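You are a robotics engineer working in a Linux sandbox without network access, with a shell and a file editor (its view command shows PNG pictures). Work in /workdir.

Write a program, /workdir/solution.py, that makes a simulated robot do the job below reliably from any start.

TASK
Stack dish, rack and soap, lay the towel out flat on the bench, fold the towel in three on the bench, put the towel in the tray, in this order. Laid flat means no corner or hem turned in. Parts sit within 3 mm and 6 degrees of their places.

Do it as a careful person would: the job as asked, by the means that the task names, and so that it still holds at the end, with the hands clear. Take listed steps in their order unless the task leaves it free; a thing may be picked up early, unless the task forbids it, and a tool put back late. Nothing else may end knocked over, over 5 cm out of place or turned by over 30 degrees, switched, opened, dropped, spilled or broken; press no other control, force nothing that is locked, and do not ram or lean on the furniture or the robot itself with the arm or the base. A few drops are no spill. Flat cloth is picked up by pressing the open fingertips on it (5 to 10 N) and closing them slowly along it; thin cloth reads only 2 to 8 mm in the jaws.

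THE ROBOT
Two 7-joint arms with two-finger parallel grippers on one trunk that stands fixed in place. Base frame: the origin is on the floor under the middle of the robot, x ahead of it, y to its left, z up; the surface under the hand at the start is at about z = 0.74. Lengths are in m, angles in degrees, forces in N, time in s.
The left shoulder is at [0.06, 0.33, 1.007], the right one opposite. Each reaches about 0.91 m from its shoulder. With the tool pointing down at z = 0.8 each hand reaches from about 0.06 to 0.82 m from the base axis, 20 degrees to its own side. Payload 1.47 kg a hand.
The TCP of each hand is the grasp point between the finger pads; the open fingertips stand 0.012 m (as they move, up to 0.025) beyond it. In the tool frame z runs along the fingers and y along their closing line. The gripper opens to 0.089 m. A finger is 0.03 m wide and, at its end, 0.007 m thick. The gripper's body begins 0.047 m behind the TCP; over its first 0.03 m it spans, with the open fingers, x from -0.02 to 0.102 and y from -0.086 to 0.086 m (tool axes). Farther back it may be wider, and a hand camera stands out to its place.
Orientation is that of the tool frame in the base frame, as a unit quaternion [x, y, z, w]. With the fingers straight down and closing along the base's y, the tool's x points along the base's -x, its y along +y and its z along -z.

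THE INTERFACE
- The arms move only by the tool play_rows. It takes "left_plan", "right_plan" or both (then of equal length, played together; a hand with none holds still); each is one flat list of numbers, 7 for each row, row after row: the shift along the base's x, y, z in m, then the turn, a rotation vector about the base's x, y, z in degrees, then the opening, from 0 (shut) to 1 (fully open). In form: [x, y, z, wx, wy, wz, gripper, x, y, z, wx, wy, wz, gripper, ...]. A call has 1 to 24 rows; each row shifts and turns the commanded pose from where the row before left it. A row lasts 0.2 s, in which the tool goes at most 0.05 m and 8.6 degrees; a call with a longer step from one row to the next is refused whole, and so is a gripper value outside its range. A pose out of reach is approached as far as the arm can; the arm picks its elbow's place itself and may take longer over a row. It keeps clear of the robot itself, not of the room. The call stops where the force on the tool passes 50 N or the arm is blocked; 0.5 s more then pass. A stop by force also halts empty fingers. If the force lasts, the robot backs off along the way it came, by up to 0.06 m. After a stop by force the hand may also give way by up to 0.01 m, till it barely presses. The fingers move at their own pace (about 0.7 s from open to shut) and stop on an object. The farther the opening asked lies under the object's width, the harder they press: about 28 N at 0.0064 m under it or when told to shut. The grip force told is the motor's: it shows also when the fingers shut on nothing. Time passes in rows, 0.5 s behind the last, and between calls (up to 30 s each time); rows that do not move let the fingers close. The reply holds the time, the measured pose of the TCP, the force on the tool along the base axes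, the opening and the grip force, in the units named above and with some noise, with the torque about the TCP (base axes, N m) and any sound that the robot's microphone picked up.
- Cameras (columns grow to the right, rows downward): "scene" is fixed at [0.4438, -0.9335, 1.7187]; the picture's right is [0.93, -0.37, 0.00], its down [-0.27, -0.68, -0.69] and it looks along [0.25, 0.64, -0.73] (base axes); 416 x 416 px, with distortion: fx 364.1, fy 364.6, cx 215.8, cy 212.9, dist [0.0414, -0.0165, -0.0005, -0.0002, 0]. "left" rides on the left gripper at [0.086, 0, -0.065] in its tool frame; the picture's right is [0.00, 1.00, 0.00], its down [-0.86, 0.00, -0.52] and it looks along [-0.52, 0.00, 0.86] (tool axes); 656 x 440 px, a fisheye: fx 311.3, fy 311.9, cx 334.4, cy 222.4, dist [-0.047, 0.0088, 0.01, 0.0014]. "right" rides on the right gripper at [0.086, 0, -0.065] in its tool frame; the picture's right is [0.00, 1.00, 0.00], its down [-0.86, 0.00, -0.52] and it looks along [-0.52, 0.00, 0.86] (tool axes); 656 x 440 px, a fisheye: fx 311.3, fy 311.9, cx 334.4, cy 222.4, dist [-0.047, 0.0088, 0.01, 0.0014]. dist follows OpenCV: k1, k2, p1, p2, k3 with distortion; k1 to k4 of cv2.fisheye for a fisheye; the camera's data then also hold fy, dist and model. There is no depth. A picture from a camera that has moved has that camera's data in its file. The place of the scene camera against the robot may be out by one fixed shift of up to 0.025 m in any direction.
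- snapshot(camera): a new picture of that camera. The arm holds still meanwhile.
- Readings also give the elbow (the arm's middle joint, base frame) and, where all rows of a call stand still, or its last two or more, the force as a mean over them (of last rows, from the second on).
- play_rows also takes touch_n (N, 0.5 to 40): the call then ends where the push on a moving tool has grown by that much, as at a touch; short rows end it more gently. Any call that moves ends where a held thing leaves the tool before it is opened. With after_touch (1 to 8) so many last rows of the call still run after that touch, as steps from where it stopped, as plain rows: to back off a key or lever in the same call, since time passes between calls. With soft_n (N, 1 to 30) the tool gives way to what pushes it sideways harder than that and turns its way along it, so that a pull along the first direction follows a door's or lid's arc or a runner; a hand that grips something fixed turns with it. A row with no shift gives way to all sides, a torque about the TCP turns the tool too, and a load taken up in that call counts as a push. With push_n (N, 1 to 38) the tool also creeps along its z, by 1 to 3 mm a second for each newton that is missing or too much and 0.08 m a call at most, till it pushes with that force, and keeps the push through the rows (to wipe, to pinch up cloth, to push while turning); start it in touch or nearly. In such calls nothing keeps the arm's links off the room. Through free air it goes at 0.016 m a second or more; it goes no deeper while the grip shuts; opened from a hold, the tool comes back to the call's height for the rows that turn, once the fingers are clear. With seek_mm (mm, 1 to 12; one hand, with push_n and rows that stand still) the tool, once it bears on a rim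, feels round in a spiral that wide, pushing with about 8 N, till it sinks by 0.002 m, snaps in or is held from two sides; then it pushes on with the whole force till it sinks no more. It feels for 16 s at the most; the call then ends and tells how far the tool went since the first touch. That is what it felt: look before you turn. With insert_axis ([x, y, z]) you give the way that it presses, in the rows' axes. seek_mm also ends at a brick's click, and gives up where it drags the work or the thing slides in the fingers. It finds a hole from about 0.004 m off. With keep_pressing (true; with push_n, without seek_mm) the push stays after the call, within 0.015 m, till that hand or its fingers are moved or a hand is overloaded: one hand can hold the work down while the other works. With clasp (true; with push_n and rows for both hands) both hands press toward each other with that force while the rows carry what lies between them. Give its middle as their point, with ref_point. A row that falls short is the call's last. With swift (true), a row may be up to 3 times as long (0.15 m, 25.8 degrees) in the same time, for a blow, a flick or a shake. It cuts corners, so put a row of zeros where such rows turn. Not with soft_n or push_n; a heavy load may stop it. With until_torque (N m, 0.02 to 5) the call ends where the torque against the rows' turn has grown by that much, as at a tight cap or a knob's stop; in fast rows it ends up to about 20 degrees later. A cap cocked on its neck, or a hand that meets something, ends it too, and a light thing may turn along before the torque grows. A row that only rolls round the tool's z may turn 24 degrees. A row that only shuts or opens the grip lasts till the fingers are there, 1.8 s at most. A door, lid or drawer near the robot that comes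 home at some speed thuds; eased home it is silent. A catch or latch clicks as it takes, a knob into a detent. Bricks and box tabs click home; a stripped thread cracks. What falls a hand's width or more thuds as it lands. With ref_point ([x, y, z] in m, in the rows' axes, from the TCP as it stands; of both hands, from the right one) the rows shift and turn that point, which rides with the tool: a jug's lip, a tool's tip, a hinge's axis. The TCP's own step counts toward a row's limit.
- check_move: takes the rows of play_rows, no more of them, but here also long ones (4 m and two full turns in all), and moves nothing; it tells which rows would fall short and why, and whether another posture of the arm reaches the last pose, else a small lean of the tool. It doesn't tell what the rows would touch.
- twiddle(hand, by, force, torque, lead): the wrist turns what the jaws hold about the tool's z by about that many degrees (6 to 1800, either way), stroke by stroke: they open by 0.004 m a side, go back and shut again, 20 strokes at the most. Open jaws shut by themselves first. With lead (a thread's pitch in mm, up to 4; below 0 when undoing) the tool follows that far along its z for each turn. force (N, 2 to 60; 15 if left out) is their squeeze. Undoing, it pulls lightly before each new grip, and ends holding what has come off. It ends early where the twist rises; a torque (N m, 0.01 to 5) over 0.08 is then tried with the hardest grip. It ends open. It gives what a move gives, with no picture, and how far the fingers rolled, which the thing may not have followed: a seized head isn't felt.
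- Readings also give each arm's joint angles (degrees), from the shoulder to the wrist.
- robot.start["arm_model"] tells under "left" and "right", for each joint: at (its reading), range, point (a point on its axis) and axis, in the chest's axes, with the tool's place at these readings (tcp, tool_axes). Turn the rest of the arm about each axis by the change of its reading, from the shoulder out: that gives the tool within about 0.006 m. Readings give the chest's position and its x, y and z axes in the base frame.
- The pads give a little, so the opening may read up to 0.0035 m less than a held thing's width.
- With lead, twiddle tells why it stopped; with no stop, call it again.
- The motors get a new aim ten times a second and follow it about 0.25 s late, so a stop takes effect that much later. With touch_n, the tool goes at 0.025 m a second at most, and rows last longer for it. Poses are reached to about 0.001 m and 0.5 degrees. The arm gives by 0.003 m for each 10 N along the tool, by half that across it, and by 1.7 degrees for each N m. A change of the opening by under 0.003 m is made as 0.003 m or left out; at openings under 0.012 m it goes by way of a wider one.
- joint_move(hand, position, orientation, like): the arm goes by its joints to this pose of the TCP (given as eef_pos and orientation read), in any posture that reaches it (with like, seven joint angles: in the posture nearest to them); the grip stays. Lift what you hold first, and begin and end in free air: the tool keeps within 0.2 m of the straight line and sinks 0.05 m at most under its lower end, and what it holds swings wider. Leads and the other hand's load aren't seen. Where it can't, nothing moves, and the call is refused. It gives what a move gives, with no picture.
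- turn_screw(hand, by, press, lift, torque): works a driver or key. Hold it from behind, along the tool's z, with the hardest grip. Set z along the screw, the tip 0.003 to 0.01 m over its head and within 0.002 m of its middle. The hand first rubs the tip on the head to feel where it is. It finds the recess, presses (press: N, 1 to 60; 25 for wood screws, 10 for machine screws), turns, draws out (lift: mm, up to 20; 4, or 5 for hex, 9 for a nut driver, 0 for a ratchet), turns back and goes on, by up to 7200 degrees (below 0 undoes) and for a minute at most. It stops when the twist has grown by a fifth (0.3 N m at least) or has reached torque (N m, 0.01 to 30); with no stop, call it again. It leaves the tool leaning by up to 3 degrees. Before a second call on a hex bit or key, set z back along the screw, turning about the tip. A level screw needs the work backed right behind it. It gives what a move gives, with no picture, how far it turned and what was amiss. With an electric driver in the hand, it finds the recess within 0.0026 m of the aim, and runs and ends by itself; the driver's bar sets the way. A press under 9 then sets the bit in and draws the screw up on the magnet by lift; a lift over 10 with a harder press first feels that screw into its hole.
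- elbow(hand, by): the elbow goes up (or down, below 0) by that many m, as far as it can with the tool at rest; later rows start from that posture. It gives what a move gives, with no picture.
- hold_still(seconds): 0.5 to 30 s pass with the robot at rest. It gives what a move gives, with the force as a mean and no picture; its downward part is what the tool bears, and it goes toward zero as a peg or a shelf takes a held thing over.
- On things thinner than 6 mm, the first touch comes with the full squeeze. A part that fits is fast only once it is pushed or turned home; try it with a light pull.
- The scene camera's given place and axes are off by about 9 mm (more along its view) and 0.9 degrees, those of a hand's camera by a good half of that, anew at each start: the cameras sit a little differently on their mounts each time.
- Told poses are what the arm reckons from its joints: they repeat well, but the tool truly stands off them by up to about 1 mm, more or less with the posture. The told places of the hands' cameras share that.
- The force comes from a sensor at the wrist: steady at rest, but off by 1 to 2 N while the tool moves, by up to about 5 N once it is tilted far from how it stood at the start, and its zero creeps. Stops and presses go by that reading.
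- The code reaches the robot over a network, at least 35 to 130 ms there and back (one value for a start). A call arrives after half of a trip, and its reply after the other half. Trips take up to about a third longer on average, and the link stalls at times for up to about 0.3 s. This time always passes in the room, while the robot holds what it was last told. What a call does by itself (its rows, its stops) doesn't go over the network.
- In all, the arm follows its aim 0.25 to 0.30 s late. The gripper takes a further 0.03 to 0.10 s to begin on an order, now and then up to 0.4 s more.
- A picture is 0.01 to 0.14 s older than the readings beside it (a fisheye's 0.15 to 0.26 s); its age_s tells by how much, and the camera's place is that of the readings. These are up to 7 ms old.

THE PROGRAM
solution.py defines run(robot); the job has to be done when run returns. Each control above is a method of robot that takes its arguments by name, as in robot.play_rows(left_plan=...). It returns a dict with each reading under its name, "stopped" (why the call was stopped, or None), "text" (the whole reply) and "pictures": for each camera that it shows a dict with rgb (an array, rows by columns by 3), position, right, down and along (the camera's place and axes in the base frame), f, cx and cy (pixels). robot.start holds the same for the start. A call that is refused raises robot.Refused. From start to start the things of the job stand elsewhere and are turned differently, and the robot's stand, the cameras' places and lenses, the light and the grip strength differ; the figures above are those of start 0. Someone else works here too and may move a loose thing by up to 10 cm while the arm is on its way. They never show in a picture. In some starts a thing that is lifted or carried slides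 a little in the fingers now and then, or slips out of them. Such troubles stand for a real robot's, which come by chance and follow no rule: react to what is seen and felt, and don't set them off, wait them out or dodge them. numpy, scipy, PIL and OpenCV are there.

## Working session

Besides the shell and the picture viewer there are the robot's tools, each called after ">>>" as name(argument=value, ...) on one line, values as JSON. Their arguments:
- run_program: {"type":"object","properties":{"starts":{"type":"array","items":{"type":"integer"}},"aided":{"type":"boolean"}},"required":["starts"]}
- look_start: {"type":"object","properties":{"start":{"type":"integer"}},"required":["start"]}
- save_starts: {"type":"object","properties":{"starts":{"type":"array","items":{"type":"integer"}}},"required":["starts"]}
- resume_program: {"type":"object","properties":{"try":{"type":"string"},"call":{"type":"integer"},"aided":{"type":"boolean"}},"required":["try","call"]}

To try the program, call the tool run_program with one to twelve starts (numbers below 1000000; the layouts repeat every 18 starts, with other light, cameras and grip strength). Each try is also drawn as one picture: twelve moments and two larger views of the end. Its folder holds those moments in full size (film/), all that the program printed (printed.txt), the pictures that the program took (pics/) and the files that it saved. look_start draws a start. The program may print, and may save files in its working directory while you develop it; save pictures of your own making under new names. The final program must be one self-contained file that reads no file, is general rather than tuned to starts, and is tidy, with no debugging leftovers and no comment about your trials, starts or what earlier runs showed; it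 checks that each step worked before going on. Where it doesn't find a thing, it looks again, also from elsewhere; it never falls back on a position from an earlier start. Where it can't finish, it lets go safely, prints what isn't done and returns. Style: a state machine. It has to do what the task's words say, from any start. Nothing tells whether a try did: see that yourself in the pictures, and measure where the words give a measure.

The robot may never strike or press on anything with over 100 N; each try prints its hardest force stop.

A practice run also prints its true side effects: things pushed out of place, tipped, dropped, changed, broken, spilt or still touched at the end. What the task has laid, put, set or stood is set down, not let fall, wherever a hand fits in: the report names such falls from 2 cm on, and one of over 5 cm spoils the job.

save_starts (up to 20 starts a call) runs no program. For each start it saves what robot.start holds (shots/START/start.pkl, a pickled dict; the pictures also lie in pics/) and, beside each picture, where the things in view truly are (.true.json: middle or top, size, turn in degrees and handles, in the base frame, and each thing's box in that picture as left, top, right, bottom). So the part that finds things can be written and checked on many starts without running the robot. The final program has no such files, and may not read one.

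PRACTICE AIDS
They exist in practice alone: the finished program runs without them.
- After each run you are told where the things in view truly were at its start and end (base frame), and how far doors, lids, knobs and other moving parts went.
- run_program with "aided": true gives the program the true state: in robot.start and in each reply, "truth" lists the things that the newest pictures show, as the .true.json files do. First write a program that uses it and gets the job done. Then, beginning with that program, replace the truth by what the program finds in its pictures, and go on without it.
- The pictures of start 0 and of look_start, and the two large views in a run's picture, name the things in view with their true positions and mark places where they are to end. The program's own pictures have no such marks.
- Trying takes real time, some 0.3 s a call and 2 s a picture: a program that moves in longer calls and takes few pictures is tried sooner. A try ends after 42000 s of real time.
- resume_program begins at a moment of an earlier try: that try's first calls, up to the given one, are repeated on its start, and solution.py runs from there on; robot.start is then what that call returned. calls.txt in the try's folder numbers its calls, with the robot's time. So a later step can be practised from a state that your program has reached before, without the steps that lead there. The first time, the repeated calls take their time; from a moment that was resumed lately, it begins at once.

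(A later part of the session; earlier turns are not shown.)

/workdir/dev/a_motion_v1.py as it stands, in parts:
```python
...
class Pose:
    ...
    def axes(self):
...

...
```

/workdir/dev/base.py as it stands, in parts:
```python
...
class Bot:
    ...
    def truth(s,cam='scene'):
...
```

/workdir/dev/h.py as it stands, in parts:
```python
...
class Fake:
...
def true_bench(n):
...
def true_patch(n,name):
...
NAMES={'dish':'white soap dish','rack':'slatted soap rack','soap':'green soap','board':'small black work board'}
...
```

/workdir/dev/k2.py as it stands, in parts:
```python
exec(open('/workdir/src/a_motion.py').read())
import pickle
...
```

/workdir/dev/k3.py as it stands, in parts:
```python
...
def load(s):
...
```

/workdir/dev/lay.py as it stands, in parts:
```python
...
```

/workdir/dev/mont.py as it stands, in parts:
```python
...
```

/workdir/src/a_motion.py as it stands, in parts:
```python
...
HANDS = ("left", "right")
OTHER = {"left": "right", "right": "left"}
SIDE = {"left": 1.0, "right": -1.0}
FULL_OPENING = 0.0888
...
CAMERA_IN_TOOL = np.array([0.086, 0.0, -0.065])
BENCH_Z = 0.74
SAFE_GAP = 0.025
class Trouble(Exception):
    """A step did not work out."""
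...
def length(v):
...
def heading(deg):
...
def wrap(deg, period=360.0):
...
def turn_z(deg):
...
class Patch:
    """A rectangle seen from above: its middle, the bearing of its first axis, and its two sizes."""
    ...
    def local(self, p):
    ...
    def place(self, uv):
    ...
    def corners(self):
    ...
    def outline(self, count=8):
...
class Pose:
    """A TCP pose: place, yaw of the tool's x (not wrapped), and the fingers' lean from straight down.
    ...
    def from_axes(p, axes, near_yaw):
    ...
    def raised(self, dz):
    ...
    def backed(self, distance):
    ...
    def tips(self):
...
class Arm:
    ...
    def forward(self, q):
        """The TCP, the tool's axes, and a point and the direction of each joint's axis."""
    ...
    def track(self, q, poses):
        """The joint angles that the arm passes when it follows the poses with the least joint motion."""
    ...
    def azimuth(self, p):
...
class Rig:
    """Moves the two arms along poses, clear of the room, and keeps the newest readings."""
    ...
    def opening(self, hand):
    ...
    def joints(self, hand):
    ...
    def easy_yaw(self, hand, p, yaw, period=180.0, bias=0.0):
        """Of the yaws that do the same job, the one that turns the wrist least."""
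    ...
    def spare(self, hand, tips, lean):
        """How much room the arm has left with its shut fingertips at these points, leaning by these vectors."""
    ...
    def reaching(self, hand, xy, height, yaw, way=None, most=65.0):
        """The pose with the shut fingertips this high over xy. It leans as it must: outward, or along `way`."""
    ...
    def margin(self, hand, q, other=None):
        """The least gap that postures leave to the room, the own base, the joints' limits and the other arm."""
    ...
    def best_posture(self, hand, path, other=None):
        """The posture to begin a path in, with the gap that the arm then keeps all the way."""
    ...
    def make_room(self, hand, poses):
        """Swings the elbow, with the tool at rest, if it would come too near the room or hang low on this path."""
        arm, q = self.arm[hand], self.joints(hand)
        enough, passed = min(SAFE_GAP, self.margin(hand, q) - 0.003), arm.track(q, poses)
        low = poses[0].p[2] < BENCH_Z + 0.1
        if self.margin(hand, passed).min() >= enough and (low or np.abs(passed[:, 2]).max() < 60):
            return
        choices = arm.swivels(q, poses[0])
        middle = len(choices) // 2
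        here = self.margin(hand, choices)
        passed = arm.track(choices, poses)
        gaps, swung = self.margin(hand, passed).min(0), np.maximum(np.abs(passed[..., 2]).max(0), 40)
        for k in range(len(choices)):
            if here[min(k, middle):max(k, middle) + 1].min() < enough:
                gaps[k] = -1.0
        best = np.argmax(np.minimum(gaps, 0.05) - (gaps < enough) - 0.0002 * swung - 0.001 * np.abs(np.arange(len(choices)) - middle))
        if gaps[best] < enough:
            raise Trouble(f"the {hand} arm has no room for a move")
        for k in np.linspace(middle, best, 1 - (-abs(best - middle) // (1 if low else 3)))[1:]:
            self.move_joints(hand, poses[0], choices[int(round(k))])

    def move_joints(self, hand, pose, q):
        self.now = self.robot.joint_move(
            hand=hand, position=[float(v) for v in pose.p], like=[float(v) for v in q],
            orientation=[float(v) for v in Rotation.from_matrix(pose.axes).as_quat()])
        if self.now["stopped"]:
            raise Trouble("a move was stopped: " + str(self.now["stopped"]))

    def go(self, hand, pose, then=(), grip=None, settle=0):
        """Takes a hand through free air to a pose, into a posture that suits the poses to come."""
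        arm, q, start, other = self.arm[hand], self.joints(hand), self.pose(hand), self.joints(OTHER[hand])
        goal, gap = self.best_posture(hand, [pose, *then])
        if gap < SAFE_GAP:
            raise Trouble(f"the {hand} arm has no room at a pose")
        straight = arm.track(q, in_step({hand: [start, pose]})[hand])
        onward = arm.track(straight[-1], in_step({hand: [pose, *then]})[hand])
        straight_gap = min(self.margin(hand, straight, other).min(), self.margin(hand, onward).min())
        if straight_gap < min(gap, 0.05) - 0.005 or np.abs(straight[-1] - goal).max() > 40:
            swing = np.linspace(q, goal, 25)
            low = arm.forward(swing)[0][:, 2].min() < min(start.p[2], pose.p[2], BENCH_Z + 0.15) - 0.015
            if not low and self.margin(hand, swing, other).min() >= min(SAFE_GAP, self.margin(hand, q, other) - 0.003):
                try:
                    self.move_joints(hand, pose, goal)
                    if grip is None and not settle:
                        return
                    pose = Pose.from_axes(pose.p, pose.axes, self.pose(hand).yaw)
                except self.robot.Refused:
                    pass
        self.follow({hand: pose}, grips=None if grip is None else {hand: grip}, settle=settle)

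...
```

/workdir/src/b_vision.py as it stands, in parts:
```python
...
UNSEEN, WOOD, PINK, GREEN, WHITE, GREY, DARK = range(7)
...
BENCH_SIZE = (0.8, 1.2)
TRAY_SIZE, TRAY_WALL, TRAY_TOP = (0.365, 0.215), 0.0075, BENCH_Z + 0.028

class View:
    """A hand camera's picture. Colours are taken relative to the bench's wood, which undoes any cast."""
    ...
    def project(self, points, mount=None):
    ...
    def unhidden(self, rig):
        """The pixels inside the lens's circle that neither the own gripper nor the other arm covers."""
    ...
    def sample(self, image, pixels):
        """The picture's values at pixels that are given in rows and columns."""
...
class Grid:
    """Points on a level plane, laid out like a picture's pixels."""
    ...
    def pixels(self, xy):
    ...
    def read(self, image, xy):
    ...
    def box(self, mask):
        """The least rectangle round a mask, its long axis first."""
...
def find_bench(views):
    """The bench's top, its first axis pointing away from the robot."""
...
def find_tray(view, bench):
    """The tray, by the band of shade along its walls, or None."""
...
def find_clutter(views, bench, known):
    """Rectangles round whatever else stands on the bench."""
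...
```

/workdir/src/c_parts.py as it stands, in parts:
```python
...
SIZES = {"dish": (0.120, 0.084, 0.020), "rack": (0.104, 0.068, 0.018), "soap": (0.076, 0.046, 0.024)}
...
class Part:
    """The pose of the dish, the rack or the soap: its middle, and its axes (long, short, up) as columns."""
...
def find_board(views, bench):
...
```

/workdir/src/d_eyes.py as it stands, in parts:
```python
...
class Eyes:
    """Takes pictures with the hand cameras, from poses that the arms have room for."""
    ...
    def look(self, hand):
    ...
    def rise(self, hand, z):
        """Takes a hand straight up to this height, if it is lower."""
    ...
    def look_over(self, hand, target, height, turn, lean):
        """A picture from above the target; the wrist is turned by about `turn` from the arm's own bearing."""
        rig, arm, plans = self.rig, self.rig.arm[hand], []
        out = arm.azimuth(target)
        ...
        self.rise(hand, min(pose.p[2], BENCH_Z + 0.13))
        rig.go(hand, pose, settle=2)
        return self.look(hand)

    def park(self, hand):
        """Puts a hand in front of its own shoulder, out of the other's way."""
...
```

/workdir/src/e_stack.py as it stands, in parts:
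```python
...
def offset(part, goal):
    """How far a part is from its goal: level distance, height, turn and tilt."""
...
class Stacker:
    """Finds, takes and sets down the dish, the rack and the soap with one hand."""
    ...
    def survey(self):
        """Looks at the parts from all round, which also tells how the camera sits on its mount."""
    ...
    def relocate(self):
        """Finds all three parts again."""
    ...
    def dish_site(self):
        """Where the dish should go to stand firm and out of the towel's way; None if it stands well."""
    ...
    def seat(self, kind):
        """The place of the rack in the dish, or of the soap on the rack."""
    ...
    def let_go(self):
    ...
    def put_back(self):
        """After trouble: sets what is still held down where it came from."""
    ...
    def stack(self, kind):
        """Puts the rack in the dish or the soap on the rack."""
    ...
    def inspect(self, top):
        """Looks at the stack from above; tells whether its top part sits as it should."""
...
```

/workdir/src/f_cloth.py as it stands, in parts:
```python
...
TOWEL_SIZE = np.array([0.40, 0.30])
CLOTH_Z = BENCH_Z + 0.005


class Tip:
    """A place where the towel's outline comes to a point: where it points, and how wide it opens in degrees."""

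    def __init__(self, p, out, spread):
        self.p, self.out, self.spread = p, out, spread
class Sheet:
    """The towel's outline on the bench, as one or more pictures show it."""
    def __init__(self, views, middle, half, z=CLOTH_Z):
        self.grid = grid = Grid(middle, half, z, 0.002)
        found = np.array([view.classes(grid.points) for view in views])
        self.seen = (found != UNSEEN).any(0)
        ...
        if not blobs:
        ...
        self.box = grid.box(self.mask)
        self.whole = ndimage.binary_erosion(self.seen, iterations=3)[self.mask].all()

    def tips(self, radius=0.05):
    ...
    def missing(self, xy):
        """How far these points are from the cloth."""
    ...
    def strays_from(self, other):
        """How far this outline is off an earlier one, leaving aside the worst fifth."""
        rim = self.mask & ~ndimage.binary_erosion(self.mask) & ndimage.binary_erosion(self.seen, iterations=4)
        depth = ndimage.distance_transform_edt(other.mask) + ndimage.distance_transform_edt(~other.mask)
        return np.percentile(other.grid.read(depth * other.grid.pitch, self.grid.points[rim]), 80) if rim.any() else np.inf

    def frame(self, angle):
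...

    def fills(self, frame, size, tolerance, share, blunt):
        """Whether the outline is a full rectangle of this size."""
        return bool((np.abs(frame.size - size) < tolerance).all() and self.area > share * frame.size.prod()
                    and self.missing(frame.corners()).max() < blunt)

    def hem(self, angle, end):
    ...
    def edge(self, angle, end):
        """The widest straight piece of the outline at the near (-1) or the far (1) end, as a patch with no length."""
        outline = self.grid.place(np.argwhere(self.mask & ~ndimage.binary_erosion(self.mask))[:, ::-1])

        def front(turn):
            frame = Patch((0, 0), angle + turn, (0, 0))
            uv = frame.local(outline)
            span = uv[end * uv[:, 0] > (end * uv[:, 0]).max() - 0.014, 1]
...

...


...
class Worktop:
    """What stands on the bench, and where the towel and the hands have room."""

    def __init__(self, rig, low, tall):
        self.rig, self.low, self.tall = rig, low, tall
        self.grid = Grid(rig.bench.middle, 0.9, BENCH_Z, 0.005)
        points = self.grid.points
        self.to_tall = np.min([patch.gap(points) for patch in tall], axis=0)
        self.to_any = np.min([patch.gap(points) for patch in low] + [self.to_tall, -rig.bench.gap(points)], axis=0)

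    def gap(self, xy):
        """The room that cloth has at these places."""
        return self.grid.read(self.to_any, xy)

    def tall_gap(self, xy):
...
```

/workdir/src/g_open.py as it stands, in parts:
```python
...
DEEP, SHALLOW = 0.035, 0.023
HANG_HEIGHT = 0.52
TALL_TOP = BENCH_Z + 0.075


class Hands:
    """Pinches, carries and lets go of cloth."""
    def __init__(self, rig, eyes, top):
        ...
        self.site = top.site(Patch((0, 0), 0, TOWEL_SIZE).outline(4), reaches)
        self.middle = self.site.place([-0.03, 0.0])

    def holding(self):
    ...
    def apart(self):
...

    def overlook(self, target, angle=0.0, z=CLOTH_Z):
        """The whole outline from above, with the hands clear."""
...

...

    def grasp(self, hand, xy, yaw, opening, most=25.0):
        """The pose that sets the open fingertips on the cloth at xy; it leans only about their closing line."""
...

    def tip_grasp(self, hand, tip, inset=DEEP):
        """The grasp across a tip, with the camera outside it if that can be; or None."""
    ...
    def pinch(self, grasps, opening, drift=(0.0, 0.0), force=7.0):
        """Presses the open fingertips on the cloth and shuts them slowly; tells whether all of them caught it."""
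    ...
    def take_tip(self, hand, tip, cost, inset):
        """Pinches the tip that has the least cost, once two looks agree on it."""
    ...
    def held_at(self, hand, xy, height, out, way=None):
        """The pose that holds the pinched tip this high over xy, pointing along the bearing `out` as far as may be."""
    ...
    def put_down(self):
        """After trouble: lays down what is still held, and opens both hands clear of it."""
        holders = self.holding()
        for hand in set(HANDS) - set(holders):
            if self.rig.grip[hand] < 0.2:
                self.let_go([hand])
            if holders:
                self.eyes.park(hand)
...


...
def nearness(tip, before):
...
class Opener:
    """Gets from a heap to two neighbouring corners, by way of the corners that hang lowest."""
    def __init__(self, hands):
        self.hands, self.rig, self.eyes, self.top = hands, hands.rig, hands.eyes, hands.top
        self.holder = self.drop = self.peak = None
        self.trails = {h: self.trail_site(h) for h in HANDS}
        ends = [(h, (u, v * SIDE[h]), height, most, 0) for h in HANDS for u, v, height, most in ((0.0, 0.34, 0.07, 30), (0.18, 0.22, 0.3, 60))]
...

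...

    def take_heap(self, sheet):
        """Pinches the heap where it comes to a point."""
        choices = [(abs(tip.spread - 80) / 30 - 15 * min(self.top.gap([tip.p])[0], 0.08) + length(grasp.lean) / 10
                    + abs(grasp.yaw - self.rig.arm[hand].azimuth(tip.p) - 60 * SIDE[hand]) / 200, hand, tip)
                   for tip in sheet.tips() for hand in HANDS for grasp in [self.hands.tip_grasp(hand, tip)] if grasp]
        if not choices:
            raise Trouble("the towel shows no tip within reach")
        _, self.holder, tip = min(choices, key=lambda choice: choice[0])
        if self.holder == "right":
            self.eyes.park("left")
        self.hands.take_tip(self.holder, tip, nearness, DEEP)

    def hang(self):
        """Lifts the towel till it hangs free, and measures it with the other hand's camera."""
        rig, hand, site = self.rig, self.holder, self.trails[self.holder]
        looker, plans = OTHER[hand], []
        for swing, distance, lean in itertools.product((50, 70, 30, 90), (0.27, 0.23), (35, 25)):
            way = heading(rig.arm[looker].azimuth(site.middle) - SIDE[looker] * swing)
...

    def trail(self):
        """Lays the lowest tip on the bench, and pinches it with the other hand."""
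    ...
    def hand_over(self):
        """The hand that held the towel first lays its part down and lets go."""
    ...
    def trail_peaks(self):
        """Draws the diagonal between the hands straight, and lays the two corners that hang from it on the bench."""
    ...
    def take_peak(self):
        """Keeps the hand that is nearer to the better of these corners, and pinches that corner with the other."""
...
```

View /workdir/pics/m.png

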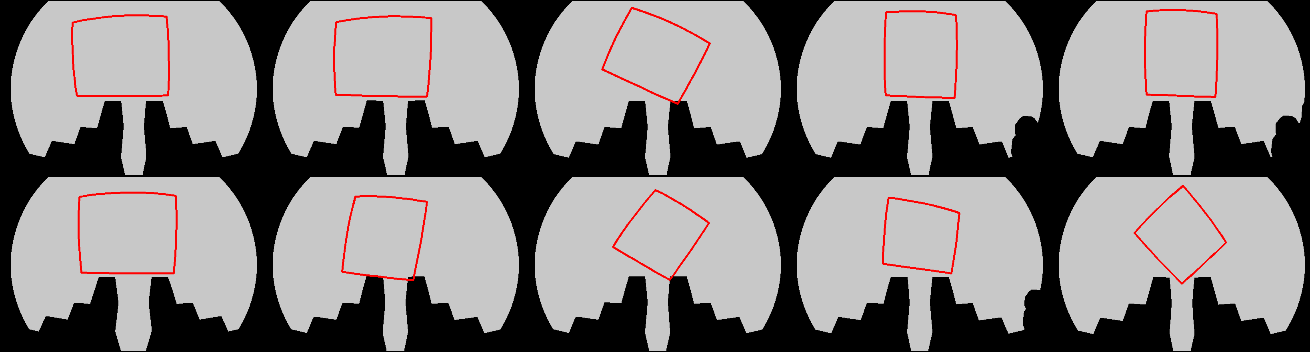

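```bash
cd /workdir; python3 - <<'E'
import re
def sub(path,a,b,count=1):
    s=open(path).read(); assert a in s,(path,a[:60]); open(path,'w').write(s.replace(a,b,count))
sub('src/a_motion.py','''        for k in np.linspace(middle, best, 1 - (-abs(best - middle) // (1 if low else 3)))[1:]:
            self.move_joints(hand, poses[0], choices[int(round(k))])

    def move_joints(self, hand, pose, q):
        self.now = self.robot.joint_move(
            hand=hand, position=[float(v) for v in pose.p], like=[float(v) for v in q],
            orientation=[float(v) for v in Rotation.from_matrix(pose.axes).as_quat()])
        if self.now["stopped"]:
            raise Trouble("a move was stopped: " + str(self.now["stopped"]))
''','''        for k in np.linspace(middle, best, 1 - (-abs(best - middle) // (1 if low else 3)))[1:]:
            if not self.move_joints(hand, poses[0], choices[int(round(k))]):
                if self.margin(hand, arm.track(self.joints(hand), poses)).min() < enough:
                    raise Trouble(f"the {hand} elbow does not give way")
                return

    def move_joints(self, hand, pose, q):
        """Goes to a pose by the joints; tells whether the robot found a way."""
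        try:
            self.now = self.robot.joint_move(
                hand=hand, position=[float(v) for v in pose.p], like=[float(v) for v in q],
                orientation=[float(v) for v in Rotation.from_matrix(pose.axes).as_quat()])
        except self.robot.Refused:
            return False
        if self.now["stopped"]:
            raise Trouble("a move was stopped: " + str(self.now["stopped"]))
        return True
''')
sub('src/a_motion.py','''            if not low and self.margin(hand, swing, other).min() >= min(SAFE_GAP, self.margin(hand, q, other) - 0.003):
                try:
                    self.move_joints(hand, pose, goal)
                    if grip is None and not settle:
                        return
                    pose = Pose.from_axes(pose.p, pose.axes, self.pose(hand).yaw)
                except self.robot.Refused:
                    pass
''','''            clear = self.margin(hand, swing, other).min() >= min(SAFE_GAP, self.margin(hand, q, other) - 0.003)
            if clear and not low and self.move_joints(hand, pose, goal):
                if grip is None and not settle:
                    return
                pose = Pose.from_axes(pose.p, pose.axes, self.pose(hand).yaw)
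''')
sub('src/d_eyes.py','rig.go(hand, pose, settle=2)','rig.go(hand, pose, grip=1.0, settle=2)')
sub('src/b_vision.py','TRAY_SIZE, TRAY_WALL, TRAY_TOP = (0.365, 0.215), 0.0075, BENCH_Z + 0.028','TRAY_SIZE, TRAY_WALL = (0.365, 0.215), 0.008')
sub('src/f_cloth.py','''        self.whole = ndimage.binary_erosion(self.seen, iterations=3)[self.mask].all()
''','''        self.outline = grid.points[self.mask & ~ndimage.binary_erosion(self.mask)][:, :2]
        self.cut_off = grid.read(ndimage.binary_erosion(self.seen, iterations=4), self.outline) < 0.5
''')
sub('src/f_cloth.py','''        self.grid = grid = Grid(middle, half, z, 0.002)
''','''        self.views = views
        self.grid = grid = Grid(middle, half, z, 0.002)
''')
sub('src/f_cloth.py','''        rim = self.mask & ~ndimage.binary_erosion(self.mask) & ndimage.binary_erosion(self.seen, iterations=4)
        depth = ndimage.distance_transform_edt(other.mask) + ndimage.distance_transform_edt(~other.mask)
        return np.percentile(other.grid.read(depth * other.grid.pitch, self.grid.points[rim]), 80) if rim.any() else np.inf
''','''        if self.cut_off.all():
            return np.inf
        depth = ndimage.distance_transform_edt(other.mask) + ndimage.distance_transform_edt(~other.mask)
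        return np.percentile(other.grid.read(depth * other.grid.pitch, self.outline[~self.cut_off]), 80)
''')
sub('src/f_cloth.py','''        outline = self.grid.place(np.argwhere(self.mask & ~ndimage.binary_erosion(self.mask))[:, ::-1])

        def front''','''        def front''')
sub('src/f_cloth.py','uv = frame.local(outline)','uv = frame.local(self.outline)')
sub('src/f_cloth.py','''    def fills(self, frame, size, tolerance, share, blunt):
        """Whether the outline is a full rectangle of this size."""
        return bool((np.abs(frame.size - size) < tolerance).all() and self.area > share * frame.size.prod()
                    and self.missing(frame.corners()).max() < blunt)
''','''    def looks_folded(self, frame, folds):
        """Whether the outline is the full rectangle that the towel makes with this many folds across the frame."""
        size, tolerance, share, dent = SHAPES[folds]
        return bool((np.abs(frame.size - size) < tolerance).all() and self.area > share * frame.size.prod()
                    and self.missing(frame.outline()).max() < dent)
''')
sub('src/f_cloth.py','''CLOTH_Z = BENCH_Z + 0.005
''','''CLOTH_Z = BENCH_Z + 0.005
LAYER = 0.006
# By the number of folds: the outline's size, its tolerance, the share of its box that it fills, its deepest dent.
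SHAPES = (((0.403, 0.303), (0.013, 0.013), 0.955, 0.013),
          ((0.268, 0.305), (0.025, 0.025), 0.91, 0.028),
          ((0.135, 0.31), (0.03, 0.035), 0.85, 0.035))
''')
sub('src/f_cloth.py','''    def __init__(self, rig, low, tall):
        self.rig, self.low, self.tall = rig, low, tall
        self.grid = Grid(rig.bench.middle, 0.9, BENCH_Z, 0.005)
        points = self.grid.points
        self.to_tall = np.min([patch.gap(points) for patch in tall], axis=0)
        self.to_any = np.min([patch.gap(points) for patch in low] + [self.to_tall, -rig.bench.gap(points)], axis=0)

    def gap(self, xy):
        """The room that cloth has at these places."""
        return self.grid.read(self.to_any, xy)
''','''    def __init__(self, rig, board, tray, tall):
        self.rig, self.board, self.tray = rig, board, tray
        self.grid = Grid(rig.bench.middle, 0.9, BENCH_Z, 0.005)
        points = self.grid.points
        self.to_tall = np.min([patch.gap(points) for patch in tall], axis=0)
        self.to_any = np.min([board.gap(points), self.to_tall, -rig.bench.gap(points)], axis=0)

    def gap(self, xy):
        """The room that cloth has at these places."""
        return np.minimum(self.grid.read(self.to_any, xy), self.tray.gap(xy))

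    def finger_gap(self, xy):
        """The room that fingertips have at these places, which may lie in the tray."""
        to_wall = np.maximum(self.tray.gap(xy), -self.tray.gap(xy) - TRAY_WALL)
        return np.minimum(self.grid.read(self.to_any, xy), to_wall)
''')
s=open('src/g_open.py').read()
a=s.index('    def overlook('); b=s.index('    def grasp(')
s=s[:a]+'''    def overlook(self, target, angle, z):
        """The whole outline from above, with the hands clear; it takes as many pictures as that needs."""
        rig, views = self.rig, []
        elsewhere = itertools.cycle((self.top.tray.middle, self.site.middle, self.top.board.middle, rig.bench.middle))
        for turn in (0, 0, 90, 0, 90, 45):
            hand = "left" if length(target - rig.arm["left"].shoulder[:2]) < 0.72 else "right"
            wrist = wrap(angle + 90 + turn - rig.arm[hand].azimuth(target) + 30 * SIDE[hand], 180) - 30 * SIDE[hand]
            self.eyes.park(OTHER[hand])
            try:
                views.append(self.eyes.look_over(hand, target, 0.46, wrist, 14))
                sheet = Sheet(views, rig.bench.place([-0.15, 0.0]), 0.65, z)
            except Trouble:
                target = next(elsewhere)
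                continue
            if not sheet.cut_off.any():
                return sheet
            target = (sheet.box.middle + sheet.outline[sheet.cut_off].mean(0)) / 2
        raise Trouble("the towel does not show as a whole")

    def fits(self, hand, grasp, opening):
        """Whether the arm reaches a grasp, and the fingers and the gripper's body have room there."""
        top = self.top
        fingers = grasp.p + np.array([(x, y * (opening / 2 + 0.008), 0.02) for x in (-0.015, 0.015) for y in (-1, 1)]) @ grasp.axes.T
        body = grasp.p + np.array([(x, y, -0.047) for x in (-0.02, 0.04, 0.102) for y in (-0.086, 0.0, 0.086)]) @ grasp.axes.T
        ground = np.select([top.tall_gap(body) < 0.015, top.gap(body) < 0.015], [TALL_TOP, LOW_TOP], BENCH_Z + 0.015)
        return (top.finger_gap(fingers).min() > 0.003 and (body[:, 2] > ground).all()
                and self.rig.spare(hand, grasp.tips(), grasp.lean) > -0.006)

'''+s[b:]
s=s.replace('TALL_TOP = BENCH_Z + 0.075','LOW_TOP, TALL_TOP = BENCH_Z + 0.033, BENCH_Z + 0.075')
s=s.replace('        self.middle = self.site.place([-0.03, 0.0])\n','')
a=s.index('    def take_heap('); b=s.index('    def hang(')
s=s[:a]+'''    def take_heap(self, sheet):
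        """Pinches the towel where it comes to a point, best at one that has not been tried."""
        rig, choices = self.rig, []
        for tip, hand in itertools.product(sheet.tips(), HANDS):
            grasp = self.hands.tip_grasp(hand, tip)
            if grasp and rig.best_posture(hand, [grasp.raised(0.13), grasp])[1] > SAFE_GAP:
                cost = abs(tip.spread - 80) / 30 - 15 * np.clip(self.top.gap([tip.p])[0], 0.0, 0.08) + length(grasp.lean) / 10
                cost += abs(grasp.yaw - rig.arm[hand].azimuth(tip.p) - 60 * SIDE[hand]) / 200
                choices.append((cost + 2 * sum(nearness(tip, before) < 0.02 for before in self.tried), hand, tip))
        if not choices:
            raise Trouble("the towel shows no tip within reach")
        _, self.holder, tip = min(choices, key=lambda choice: choice[0])
        self.tried.append(tip)
        self.eyes.park(OTHER[self.holder])
        self.hands.take_tip(self.holder, tip, nearness, SHALLOW if sheet.area > HALF_OPEN else DEEP)

'''+s[b:]
s=s.replace('        self.holder = self.drop = self.peak = None\n','        self.holder = self.drop = None\n        self.tried = []\n')
s=s.replace('HANG_HEIGHT = 0.52\n','HANG_HEIGHT = 0.52\nHALF_OPEN = 0.55 * TOWEL_SIZE.prod()\n')
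open('src/g_open.py','w').write(s)
E
cat > src/h_fold.py <<'E'


# ---------------------------------------------------------------- laying and folding

NEAR, FAR = -1, 1
HEM_STRIP = 0.036
HEM_OPENING = HEM_STRIP + 0.009


def hem_of(frame, end):
    return Patch(frame.place([end * frame.size[0] / 2, 0.0]), frame.angle, (0.0, frame.size[1]))


class Folder:
    """Lays the towel flat by a short hem, and folds it."""

    def __init__(self, hands):
        self.hands, self.rig, self.eyes, self.top, self.site = hands, hands.rig, hands.eyes, hands.top, hands.site

    def corner_poses(self, u, width, height):
        site = self.site
        return {h: self.hands.held_at(h, site.place([u, SIDE[h] * width / 2]), height, site.angle + SIDE[h] * 40) for h in HANDS}

    def spread(self):
        """Lifts two pinched corners and draws the cloth between them taut; tells how far apart they then are."""
        hands = self.hands
        poses = self.corner_poses(-0.15, min(hands.apart(), 0.2), 0.43)
        hands.carry({h: [self.rig.pose(h).raised(0.03), poses[h]] for h in HANDS}, gentle=True, settle=2)
        hands.carry(self.corner_poses(-0.15, 0.31, 0.43), step=0.004, touch_n=3)
        return hands.apart()

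    def lay_out(self):
        """Lays the towel out behind its two held corners, which lead away from the robot."""
        width = self.hands.apart() - 0.008
        steps = [self.corner_poses(u, width, height) for u, height in ((-0.27, 0.43), (-0.235, 0.375), (0.11, 0.055), (0.175, 0.007))]
        self.hands.carry({h: [poses[h] for poses in steps] for h in HANDS}, gentle=True)
        self.hands.let_go(HANDS, 0.06)

    def hem_grasps(self, hem, end, most=35.0):
        """Grasps at both ends of a hem that close across it; or None."""
        rig = self.rig
        width = min(hem.size[1], TOWEL_SIZE[1]) - (0.05 if hem.size[1] > 0.27 else 0.06)
        spots = {h: hem.place([-end * (HEM_STRIP - HEM_OPENING / 2), SIDE[h] * width / 2]) for h in HANDS}
        for turns, least in (((-90, -90), 0.2), ((90, -90), 0.135), ((90, 90), 0.2), ((-90, 90), 0.24)):
            grasps = {h: self.hands.grasp(h, spots[h], hem.angle + turn, HEM_OPENING, most) for h, turn in zip(HANDS, turns)}
            if width > least and all(abs(grasp.yaw - rig.arm[h].azimuth(spots[h])) < 158 and self.hands.fits(h, grasp, HEM_OPENING)
                                     and rig.best_posture(h, [grasp.backed(0.07), grasp])[1] > SAFE_GAP for h, grasp in grasps.items()):
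                return grasps
        return None

    def take_hem(self, sheet, hem, end):
        """Pinches both ends of a hem, after a look whether the towel still lies as it did."""
        grasps = self.hem_grasps(hem, end)
        for hand in HANDS:
            self.eyes.rise(hand, BENCH_Z + 0.1)
            self.rig.go(hand, grasps[hand].backed(0.07), [grasps[hand]], grip=1.0, settle=2)
        if Sheet([self.eyes.look("left")], hem.middle, 0.22).strays_from(sheet) > 0.012:
            raise Trouble("the towel has been moved")
        if not self.hands.pinch(grasps, HEM_OPENING, -end * HEM_OPENING / 2 * hem.axes[0]):
            raise Trouble("the hem was not caught")

    def hem_path(self, frame, steps):
        """Paths for both hands through (distance along the frame, height), with the held hem across it."""
        width, paths = self.hands.apart(), {}
        for hand in HANDS:
            yaw = self.rig.pose(hand).yaw
            yaw += wrap(frame.angle + 90 - yaw, 180)
            paths[hand] = [self.rig.reaching(hand, frame.place([u, SIDE[hand] * width / 2]), height, yaw, frame.axes[1] if height < 0.1 else None)
                           for u, height in steps]
        return paths

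    def lay_anew(self, lead):
        """Lifts the towel by the held hem, so that its other end falls open, and lays it with that hem at one end."""
        def path(*steps):
            return self.hem_path(self.site, [(lead * u - 0.012, height) for u, height in steps])

        self.hands.carry(path((-0.1, 0.32), (-0.25, 0.43)), gentle=True, settle=3)
        self.hands.carry(path((-0.23, 0.37), (0.085, 0.07), (0.165, 0.045), (0.165, 0.006)), gentle=True)
        self.hands.let_go(HANDS, 0.05, 0.025 * lead * self.site.axes[0])

    def pull_needed(self, frame):
        """How far the flat towel must be drawn toward the robot for its far hem to be in reach; or None."""
        for most, pull in itertools.product((12.0, 30.0), np.arange(0.0, 0.15, 0.015)):
            rest = Patch(frame.place([TOWEL_SIZE[0] / 6 - pull, 0.0]), frame.angle, frame.size * [2 / 3, 1] + [0.02, 0.0])
            if self.top.gap(rest.outline()).min() > 0.0 and self.hem_grasps(hem_of(rest, FAR), FAR, most):
                return pull
        return None

    def fold(self, sheet, frame, end, flap, layers, pull=0.0):
        """Turns a flap of this length at one end of the frame over, onto so many layers."""
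        hem = hem_of(frame, end)
        self.take_hem(sheet, hem, end)
        start, travel, rest = end * (pull - HEM_STRIP), 2 * (flap - HEM_STRIP), 0.004 + 0.0075 * layers
        if pull:
            self.hands.carry(self.hem_path(hem, [(start, 0.02)]), step=0.02, gentle=True)
        arc = ((0.05, 0.028), (0.275, 0.073), (0.5, 0.088), (0.75, 0.073), (0.95, rest + 0.02), (1.0, rest))
        self.hands.carry(self.hem_path(hem, [(start - end * share * travel, height) for share, height in arc]), step=0.025)
        self.hands.let_go(HANDS, 0.031)


# ---------------------------------------------------------------- into the tray

PACKET_OPENING = 0.07


class Carrier:
    """Takes the folded towel by one end and lays it in the tray."""

    def __init__(self, hands):
        self.hands, self.rig, self.eyes, self.top = hands, hands.rig, hands.eyes, hands.top
        self.hand = self.lead = None

    def lay_path(self, hand, lead, yaw):
        """The poses that draw the hanging packet into the tray, the held end leading along the bearing `lead`."""
        tray = self.top.tray
        turn = wrap(tray.angle - lead, 180)
        frame = Patch(tray.middle, lead + turn, tray.size)
        return [self.rig.reaching(hand, frame.place([u, 0.0]), height, yaw + turn)
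                for u, height in ((-0.16, 0.32), (-0.145, 0.25), (0.07, 0.06), (0.105, 0.018))]

    def plan(self, packet):
        """The easiest way that the arm has room for, as (hand, path, direction into the packet, lead); or None."""
        rig, tray, found = self.rig, self.top.tray, []
        for hand, out, lead, flip in itertools.product(HANDS, (packet.angle, packet.angle + 180), (tray.angle, tray.angle + 180), (90, -90)):
            inward = -heading(out)
            xy = packet.middle - (packet.size[0] / 2 - 0.024) * inward
            yaw = rig.easy_yaw(hand, xy, out + flip, 360.0)
            pitched = self.hands.grasp(hand, xy, yaw, PACKET_OPENING, 30.0)
            grasp = Pose(pitched.p + [0.0, 0.0, 0.006], yaw, pitched.lean + 12 * inward)
            if self.hands.fits(hand, grasp, PACKET_OPENING):
                lifted = rig.reaching(hand, xy + 0.1 * inward, 0.31, yaw)
                laid = self.lay_path(hand, lead, rig.easy_yaw(hand, tray.middle, lead + flip, 360.0))
                cost = (length(grasp.lean) + 3 * length(laid[-1].lean) + length(laid[0].lean) / 3 + abs(laid[0].yaw - yaw) / 6
                        + sum(abs(pose.yaw - rig.arm[hand].azimuth(pose.p)) for pose in (grasp, laid[0])) / 10)
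                found.append((cost, hand, [grasp.backed(0.07), grasp, lifted] + laid, inward, lead))
        found.sort(key=lambda plan: plan[0])
        return next((plan[1:] for plan in found if rig.best_posture(*plan[1:3])[1] > SAFE_GAP), None)

    def take(self, sheet, plan):
        """Pinches all three layers at one end, and lifts the packet over the tray."""
        hand, path, inward, self.lead = plan
        self.hand = hand
        self.eyes.park(OTHER[hand])
        self.rig.go(hand, path[0], path[1:], grip=1.0, settle=2)
        if Sheet([self.eyes.look(hand)], path[1].p, 0.2, CLOTH_Z + LAYER).strays_from(sheet) > 0.02:
            raise Trouble("the towel has been moved")
        if not self.hands.pinch({hand: path[1]}, PACKET_OPENING, 0.015 * inward, 8.0) or self.rig.opening(hand) < 0.009:
            raise Trouble("the folded towel was not caught by all its layers")
        self.hands.carry({hand: path[2:4]}, step=0.025, gentle=True, settle=3)

    def lay(self):
        """Looks where the tray now stands, and lays the packet into it."""
        rig, hand = self.rig, self.hand
        self.top.tray = find_tray(self.eyes.look(hand), rig.bench) or self.top.tray
        self.hands.carry({hand: self.lay_path(hand, self.lead, rig.pose(hand).yaw)}, step=0.025, gentle=True)
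        self.hands.let_go([hand], 0.05)
E
cat > src/j_job.py <<'E'


# ---------------------------------------------------------------- the job

STEPS = ("stack dish, rack and soap", "lay the towel out flat", "fold the towel in three", "put the towel in the tray")
MOST_TROUBLES = 30
MOST_SECONDS = 3000.0


class Job:
    """The state machine. Each state is a method that does or checks one step and gives the next state."""

    def __init__(self, robot):
        self.rig = Rig(robot)
        self.eyes = Eyes(self.rig)
        self.stacker = self.hands = self.opener = self.folder = self.carrier = None
        self.tray = self.clutter = self.sheet = self.choice = self.whereabouts = self.interrupted = None
        self.recovery = self.look_round
        self.undone = set(STEPS)
        self.folds = self.hangs = self.smoothings = self.layings = 0
        self.free_end = NEAR

    def run(self):
        state, troubles = self.look_round, 0
        while state:
            try:
                state = state()
            except (Trouble, self.rig.robot.Refused) as trouble:
                print(f"{state.__name__}: {trouble}")
                state, troubles = self.recovery, troubles + 1
            if state and (troubles > MOST_TROUBLES or self.rig.now["clock"] > MOST_SECONDS):
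                break
        self.withdraw()
        print("Not done: " + "; ".join(step for step in STEPS if step in self.undone) if self.undone else "Done.")

    def withdraw(self):
        """Sets down whatever is still held, and takes both hands clear."""
        for step in (self.stacker and self.stacker.put_back, self.hands and self.hands.put_down,
                     lambda: self.eyes.park("left"), lambda: self.eyes.park("right")):
            try:
                if step:
                    step()
            except (Trouble, self.rig.robot.Refused) as trouble:
                print(f"withdraw: {trouble}")

    # ---- the stack

    def look_round(self):
        rig, eyes = self.rig, self.eyes
        views = [eyes.look(h) for h in HANDS]
        bench = rig.bench = rig.bench or find_bench(views)
        for aside in (-0.3, 0.3, -0.1, 0.1, None):
            board = find_board(views, bench)
            self.tray = next(filter(None, (find_tray(view, bench) for view in views[::-1])), None)
            if board and self.tray:
                break
            if aside is None:
                raise Trouble("the work board or the tray is not in sight")
            hand = "left" if aside > 0 else "right"
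            eyes.park(OTHER[hand])
            views.append(eyes.look_over(hand, bench.place([-0.2, aside]), 0.4, 0, 20))
        self.clutter = find_clutter(views, bench, [Patch(board.middle, board.angle, board.size + 0.15), self.tray])
        self.stacker = Stacker(rig, eyes, "left", board)
        eyes.park("right")
        self.stacker.survey()
        self.recovery, self.interrupted = self.find_parts, self.set_dish
        return self.set_dish if len(self.stacker.parts) == len(SIZES) else self.find_parts

    def find_parts(self):
        self.stacker.put_back()
        self.stacker.relocate()
        return self.interrupted

    def set_dish(self):
        self.stacker.set_dish()
        if not self.stacker.inspect("dish"):
            raise Trouble("the dish does not stand level")
        return self.set_rack

    def set_rack(self):
        self.interrupted = self.set_rack
        self.stacker.see_seated("rack")
        return self.set_soap

    def set_soap(self):
        self.interrupted = self.set_soap
        self.stacker.see_seated("soap")
        self.undone.discard(STEPS[0])
        return self.plan_room if self.undone else None

    # ---- the towel

    def plan_room(self):
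        top = Worktop(self.rig, self.stacker.board, self.tray, [self.stacker.parts["dish"].patch] + self.clutter)
        self.hands = Hands(self.rig, self.eyes, top)
        self.opener, self.folder, self.carrier = Opener(self.hands), Folder(self.hands), Carrier(self.hands)
        self.recovery, self.whereabouts = self.put_down, self.hands.site
        return self.look_at_towel

    def put_down(self):
        self.hands.put_down()
        return self.look_at_towel

    def look_at_towel(self):
        self.sheet = self.hands.overlook(self.whereabouts.middle, self.whereabouts.angle, CLOTH_Z + self.folds * LAYER / 2)
        self.whereabouts = self.hands.site
        return (self.check_flat, self.check_first_fold, self.check_packet)[self.folds]

    def check_flat(self):
        self.folds = 0
        self.undone.update(STEPS[1:])
        frame = self.sheet.frame(self.hands.site.angle)
        if self.sheet.looks_folded(frame, 0):
            self.undone.discard(STEPS[1])
            self.smoothings, pull = 0, self.folder.pull_needed(frame)
            if pull is not None and self.folder.hem_grasps(hem_of(frame, NEAR), NEAR):
                self.choice = (frame, NEAR, TOWEL_SIZE[0] / 3, 1, pull)
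                return self.fold
        return self.choose_hem

    def choose_hem(self):
        """A hem to lay the towel anew by: best the one that hung free when it was last laid."""
        sheet, angle = self.sheet, self.hands.site.angle
        if sheet.area > HALF_OPEN and self.smoothings < 5:
            for end, hem in ((self.free_end, sheet.hem(angle, self.free_end)), (-self.free_end, sheet.hem(angle, -self.free_end)),
                             (NEAR, sheet.edge(angle, NEAR))):
                if hem and self.folder.hem_grasps(hem, end):
                    self.choice = (hem, end, NEAR if end == self.free_end == NEAR and hem.size[1] > 0.27 else FAR)
                    return self.smooth
        return self.pick_up

    def pick_up(self):
        self.hangs = self.smoothings = 0
        self.opener.take_heap(self.sheet)
        return self.take_lowest_tip

    def take_lowest_tip(self):
        self.opener.hang()
        self.opener.trail()
        self.hangs += 1
        if self.opener.drop > 0.43:
            return self.take_corners
        if self.hangs > 3:
            raise Trouble("no corner comes to hang lowest")
        self.opener.hand_over()
        return self.take_lowest_tip

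    def take_corners(self):
        self.opener.trail_peaks()
        self.opener.take_peak()
        if self.folder.spread() > TOWEL_SIZE[1]:
            raise Trouble("the hands do not hold a short hem")
        self.folder.lay_out()
        self.free_end = NEAR
        return self.look_at_towel

    def smooth(self):
        hem, end, lead = self.choice
        self.smoothings += 1
        self.folder.take_hem(self.sheet, hem, end)
        self.folder.lay_anew(lead)
        self.free_end = -lead
        return self.look_at_towel

    def fold(self):
        self.folds += 1
        self.free_end = FAR
        self.folder.fold(self.sheet, *self.choice)
        return self.look_at_towel

    def check_first_fold(self):
        self.folds = 1
        frame = self.sheet.frame(self.hands.site.angle)
        if self.sheet.looks_folded(frame, 1) and self.folder.hem_grasps(hem_of(frame, FAR), FAR):
            self.choice = (frame, FAR, frame.size[0] / 2 - 0.003, 2)
            return self.fold
        return self.check_flat

    def check_packet(self):
        sheet, top = self.sheet, self.hands.top
        top.tray = find_tray(sheet.views[0], self.rig.bench) or top.tray
        if not sheet.looks_folded(sheet.frame(sheet.box.angle + 90), 2):
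            return self.check_first_fold
        self.undone.discard(STEPS[2])
        overhang, self.choice = top.tray.gap(sheet.outline).max(), self.carrier.plan(sheet.box)
        if overhang < (0.0 if self.choice and self.layings < 3 else 0.01):
            self.undone.discard(STEPS[3])
            return self.check_stack
        return self.carry if self.choice else self.check_flat

    def carry(self):
        self.whereabouts = self.sheet.box
        self.carrier.take(self.sheet, self.choice)
        self.carrier.lay()
        self.layings += 1
        self.whereabouts = self.hands.top.tray
        return self.look_at_towel

    def check_stack(self):
        self.eyes.park("right")
        self.undone.add(STEPS[0])
        self.recovery = self.find_parts
        return self.set_soap


def run(robot):
    Job(robot).run()
E
python3 - <<'E'
def sub(path,a,b,count=1):
    s=open(path).read(); assert a in s,(path,a[:60]); open(path,'w').write(s.replace(a,b,count))
open('/workdir/src/e_stack.py','a').write('''
    def see_seated(self, kind):
        """Stacks the rack or the soap unless it already sits in its place, and sees that it does."""
        if offset(self.parts[kind], self.seat(kind))[0] < 0.008 and (self.inspect(kind) or self.inspect(kind)):
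            return
        self.stack(kind)
        if not self.inspect(kind):
            raise Trouble(f"the {kind} does not sit in its place")
''')
sub('/workdir/src/g_open.py','''        """After trouble: lays down what is still held, and opens both hands clear of it."""
        holders = self.holding()
''','''        """After trouble: lays down what is still held, and opens both hands clear of it."""
        low = [h for h in self.holding() if self.rig.pose(h).tips()[2] < BENCH_Z + 0.045]
        if low:
            self.let_go(low)
        holders = self.holding()
''')
E
grep -n "def \|^class " src/c_parts.py
```

```text
14:def edge_marks(look):
22:    def rectangle(x, y, z, outward, spare, count):
45:class Part:
50:    def __init__(self, kind, p, axes, held=False):
59:    def place(self, local):
62:    def nudged(self, change):
65:    def raised(self, dz):
68:    def reversed(self):
71:    def facing(self, yaw):
75:    def edges(self, eye):
90:    def covers(self, eye, points):
101:def match_edges(view, part, others, reach):
126:def fit_parts(views, parts, reaches=(7, 5, 3, 2), heights=None, rest=(), calibrate=False):
135:        def misses(change):
163:def calibrate(views, parts):
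175:def refit(views, guess):
186:def guess_part(view, kind, bench, around, half, z):
203:def match_slats(grid, brightness):
219:def find_part(view, kind, bench, around, half, z=BOARD_Z + 0.015):
225:def find_board(views, bench):
```

```bash
cd /workdir; cat > dev/sim.py <<'E'
"""sim.py SEEDS [layouts]: kinematic dry run of the towel states with a scripted cloth"""
exec(open('/workdir/dev/h.py').read())
import io,contextlib,traceback
class Sim(Fake):
    def __init__(s,n):
        super().__init__(n); s.g=Rig(Fake(n)); s.g.bench=true_bench(n); s.q={h:s.g.joints(h) for h in HANDS}; s.grip=dict.fromkeys(HANDS,1.0); s.t=0; s.worst={}; s.tag=''
        s.start={**s.start,**s.read()}
    def read(s):
        r=dict(clock=s.t,stopped=None)
        for h in HANDS:
            p,R,_,_=s.g.arm[h].forward(s.q[h])
            r.update({h+'_eef_pos':p,h+'_orientation':Rotation.from_matrix(R).as_quat(),h+'_joint angles':s.q[h],h+'_opening':max(s.grip[h]*FULL_OPENING,0.0092)})
        return r
    def note(s):
        m=min(s.g.margin(h,s.q[h],s.q[OTHER[h]]) for h in HANDS); s.worst[s.tag]=min(s.worst.get(s.tag,1),m)
    def play_rows(s,**kw):
        rows={h:np.reshape(kw[h+'_plan'],(-1,7)) for h in HANDS if h+'_plan' in kw}; P={h:list(s.g.arm[h].forward(s.q[h])[:2]) for h in rows}
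        for k in range(len(next(iter(rows.values())))):
            for h,r in rows.items():
                assert length(r[k,:3])<=0.05 and length(r[k,3:6])<=8.6 and 0<=r[k,6]<=1,r[k]
                P[h]=[P[h][0]+r[k,:3],Rotation.from_rotvec(r[k,3:6],degrees=True).as_matrix()@P[h][1]]
                s.q[h]=s.g.arm[h].track(s.q[h],[Pose.from_axes(*P[h],0)]*2)[-1]; s.grip[h]=r[k,6]
            s.t+=0.2; s.note()
            if 'touch_n' in kw and s.tag=='spread' and JOB.rig.now.update(s.read()) is None and JOB.hands.apart()>0.225: return {**s.read(),'stopped':'touch'}
        s.t+=0.6; return s.read()
    def joint_move(s,hand,position,like,orientation):
        for s.q[hand] in np.linspace(s.q[hand],like,10): s.note()
        s.t+=3; return s.read()
    def snapshot(s,camera):
        p,R,_,_=s.g.arm[camera].forward(s.q[camera]); pic=dict(s.start['pictures'][camera])
        pic.update(position=p+R@CAMERA_IN_TOOL,right=R@[0,1,0],down=R@[-0.857,0,-0.515],along=R@[-0.515,0,0.857]); return {'pictures':{camera:pic}}
def vinit(v,rig,hand,picture,mount): v.hand,v.picture,v.mount,v.rgb=hand,picture,mount,picture['rgb']; v.seen=v.unhidden(rig); v.poly=POLY[0]
def vclasses(v,points):
    G=Grid((0.5,0),1.0,0,0.001); m=np.zeros(G.points.shape[:2],np.uint8); cv2.fillPoly(m,[G.pixels(v.poly).astype(np.int32)],1)
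    f=np.where(G.read(m,points)>0.5,PINK,WOOD); f[v.sample(v.seen,v.project(points))<0.99]=UNSEEN; return f
POLY=[None]; RNG=[None]; CUR=[None]
def hook(cls,name,after=None):
    f=getattr(cls,name)
    def g(s,*a,**k):
        old=ROBOT.tag; ROBOT.tag=name; r=f(s,*a,**k)
        if after: after(s,*a)
        ROBOT.tag=old; return r
    setattr(cls,name,g)
N=lambda *s:RNG[0].normal(size=len(s))*s
def jit(p,d,a,size): return Patch(p.middle+N(d,d),p.angle+N(a)[0],size)
def h_hang(o): POLY[0]=jit(o.trails[o.holder],0.015,12,(0,0)).place([(0.07,0),(0.15,0.07),(0.3,0.05),(0.3,-0.05),(0.15,-0.07)])
def h_peaks(o): POLY[0]=jit(o.across,0.01,4,(0,0)).place([(0,0.2),(0.12,0.07),(0.06,0),(0.12,-0.07),(0,-0.2)])
def ear(f,end): return f.place(np.array([(-0.2,-0.15),(0.15,-0.15),(0.2,-0.09),(0.2,0.15),(-0.2,0.15)])*[end,1])
def h_out(o): CUR[0]=jit(o.site,0.012,5,TOWEL_SIZE); POLY[0]=ear(CUR[0],1)
def h_anew(o,lead):
    CUR[0]=jit(Patch(o.site.place([-0.012,0]),o.site.angle,(0,0)),0.008,2,TOWEL_SIZE); o.n=getattr(o,'n',0)+1
    POLY[0]=CUR[0].corners() if o.n>=PASSES else ear(CUR[0],lead); OUT.append('N' if lead<0 else 'F')
def h_fold(o,sheet,f,end,flap,layers,pull=0):
    POLY[0]=jit(Patch(f.place([-end*flap/2+end*pull,0]),f.angle,(0,0)),0.003,1,f.size-[flap,0]).corners(); OUT.append('fold%.0f'%(100*pull))
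def h_lay(o): POLY[0]=jit(o.top.tray,0.005,2,(0.3,0.13)).corners(); OUT.append('lay-'+o.hand[0])
def one(a):
    global ROBOT,JOB,OUT,PASSES
    n,seed=a; RNG[0]=np.random.default_rng(seed*18+n); ROBOT=Sim(n); JOB=J=Job(ROBOT); OUT=[]; PASSES=seed%3+1
    J.rig.bench=true_bench(n); J.tray,board,J.clutter=PLACES[n]
    J.stacker=Stacker(J.rig,J.eyes,'left',board); J.stacker.parts={k:Part(k,truth(n)[NAMES[k]]['centre'],turn_z(true_patch(n,NAMES[k]).angle+(90 if truth(n)[NAMES[k]]['size'][0]<truth(n)[NAMES[k]]['size'][1] else 0))) for k in SIZES}
    J.stacker.parts['dish']=J.stacker.dish_site() or J.stacker.parts['dish']
    POLY[0]=np.array(truth(n)['towel']['centre'][:2])+np.array([heading(a)*r for a,r in zip(np.arange(0,360,90)+N(50),0.12+N(*[0.015]*4))])
    try:
        J.eyes.park('right'); J.eyes.look_over('left',board.middle,0.21,60,20); ROBOT.worst={}
        state,bad=J.plan_room,0
        while state!=J.check_stack and bad<3 and ROBOT.t<900:
            try: state=state()
            except Trouble as e: OUT.append('[%s/%s: %s]'%(state.__name__,ROBOT.tag,e)); state=J.recovery; bad+=1
    except Exception: OUT.append(traceback.format_exc()[-600:])
    s=J.hands.site
    return '%d/%d %s a%.0f r%.0f s%.0f %s t%d %s'%(n,seed,s.middle.round(2),s.angle,1000*s.room,1000*s.spare,' '.join(OUT),ROBOT.t,' '.join('%s:%.0f'%(k,1000*v) for k,v in ROBOT.worst.items() if v<0.015))
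def places(n):
    g=Rig(Fake(n)); V=[View(g,h,g.robot.start['pictures'][h],np.zeros(6)) for h in HANDS]; b=true_bench(n); board=find_board(V,b); tray=find_tray(V[1],b)
    return tray,board,find_clutter(V,b,[Patch(board.middle,board.angle,board.size+0.15),tray])
if not os.path.exists('/workdir/dev/places.pkl'): pickle.dump([places(n) for n in range(18)],open('/workdir/dev/places.pkl','wb'))
PLACES=pickle.load(open('/workdir/dev/places.pkl','rb'))
View.__init__,View.classes=vinit,vclasses; find_tray=lambda *a:None; hanging_length=lambda *a:RNG[0].choice([0.35,0.5])
hook(Opener,'hang',h_hang); hook(Opener,'trail_peaks',h_peaks); hook(Folder,'lay_out',h_out); hook(Folder,'lay_anew',h_anew); hook(Folder,'fold',h_fold); hook(Carrier,'lay',h_lay)
for c,k in ((Opener,'take_heap'),(Opener,'trail'),(Opener,'hand_over'),(Opener,'take_peak'),(Folder,'spread'),(Folder,'take_hem'),(Carrier,'take'),(Hands,'overlook'),(Hands,'put_down')): hook(c,k)
if __name__=='__main__':
    import multiprocessing as mp; cv2.setNumThreads(1)
    with mp.Pool(2) as p:
        for l in p.imap(one,[(int(n),int(s)) for n in (sys.argv[2:] or range(18)) for s in sys.argv[1].split(',')]): print(l,flush=True)
E
export OMP_NUM_THREADS=1 OPENBLAS_NUM_THREADS=1; time timeout 560 python3 dev/sim.py 2
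```

```text
0/2 [ 0.57 -0.02] a0 r47 s83 N F N fold0 fold0 lay-r t343 hand_over:12
1/2 [0.51 0.03] a0 r62 s81 N F N fold0 fold0 lay-r t303 
2/2 [0.62 0.1 ] a-5 r35 s67 N [smooth/lay_anew: a move fell short] F N fold6 fold0 lay-r t358 overlook:-22 lay_anew:-22
3/2 [0.55 0.43] a-40 r23 s4 [take_corners/take_peak: the towel's tip is out of reach] [put_down/put_down: the right arm has no room for a move] [put_down/put_down: the right arm has no room for a move] t98 
4/2 [ 0.55 -0.09] a0 r67 s83 N F N fold2 fold0 lay-r t342 
5/2 [ 0.5  -0.02] a0 r63 s76 [take_lowest_tip/: no corner comes to hang lowest] N F N fold0 fold0 lay-r t478 
6/2 [ 0.54 -0.09] a0 r66 s73 N F N fold0 fold0 lay-r t339 
7/2 [ 0.54 -0.07] a0 r69 s81 N F N fold0 fold0 lay-r t307 
8/2 [ 0.5  -0.05] a0 r60 s63 N F N fold0 fold0 lay-r t315 
9/2 [ 0.55 -0.01] a0 r59 s80 N F N fold2 fold0 lay-r t343 hand_over:5
10/2 [ 0.56 -0.04] a0 r62 s81 N F N fold0 fold0 lay-r t303 
11/2 [ 0.56 -0.01] a0 r62 s83 N F N fold0 fold0 lay-r t377 
12/2 [ 0.52 -0.03] a-10 r57 s85 N F N fold0 fold0 lay-r t302 
13/2 [0.58 0.04] a0 r55 s80 N F N fold3 fold0 lay-r t309 
14/2 [ 0.58 -0.01] a0 r62 s83 N [smooth/lay_anew: a move fell short] F [look_at_towel/overlook: a move fell short] N fold2 fold0 lay-r t381 
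15/2 [ 0.55 -0.12] a0 r58 s71 N F N fold4 fold0 lay-r t312 
16/2 [0.51 0.03] a0 r34 s77 N F N fold0 fold0 lay-r t679 
17/2 [0.55 0.04] a5 r60 s81 N F N fold2 fold0 lay-r t335 
real	1m36.311s
user	2m45.128s
sys	0m10.704s
```

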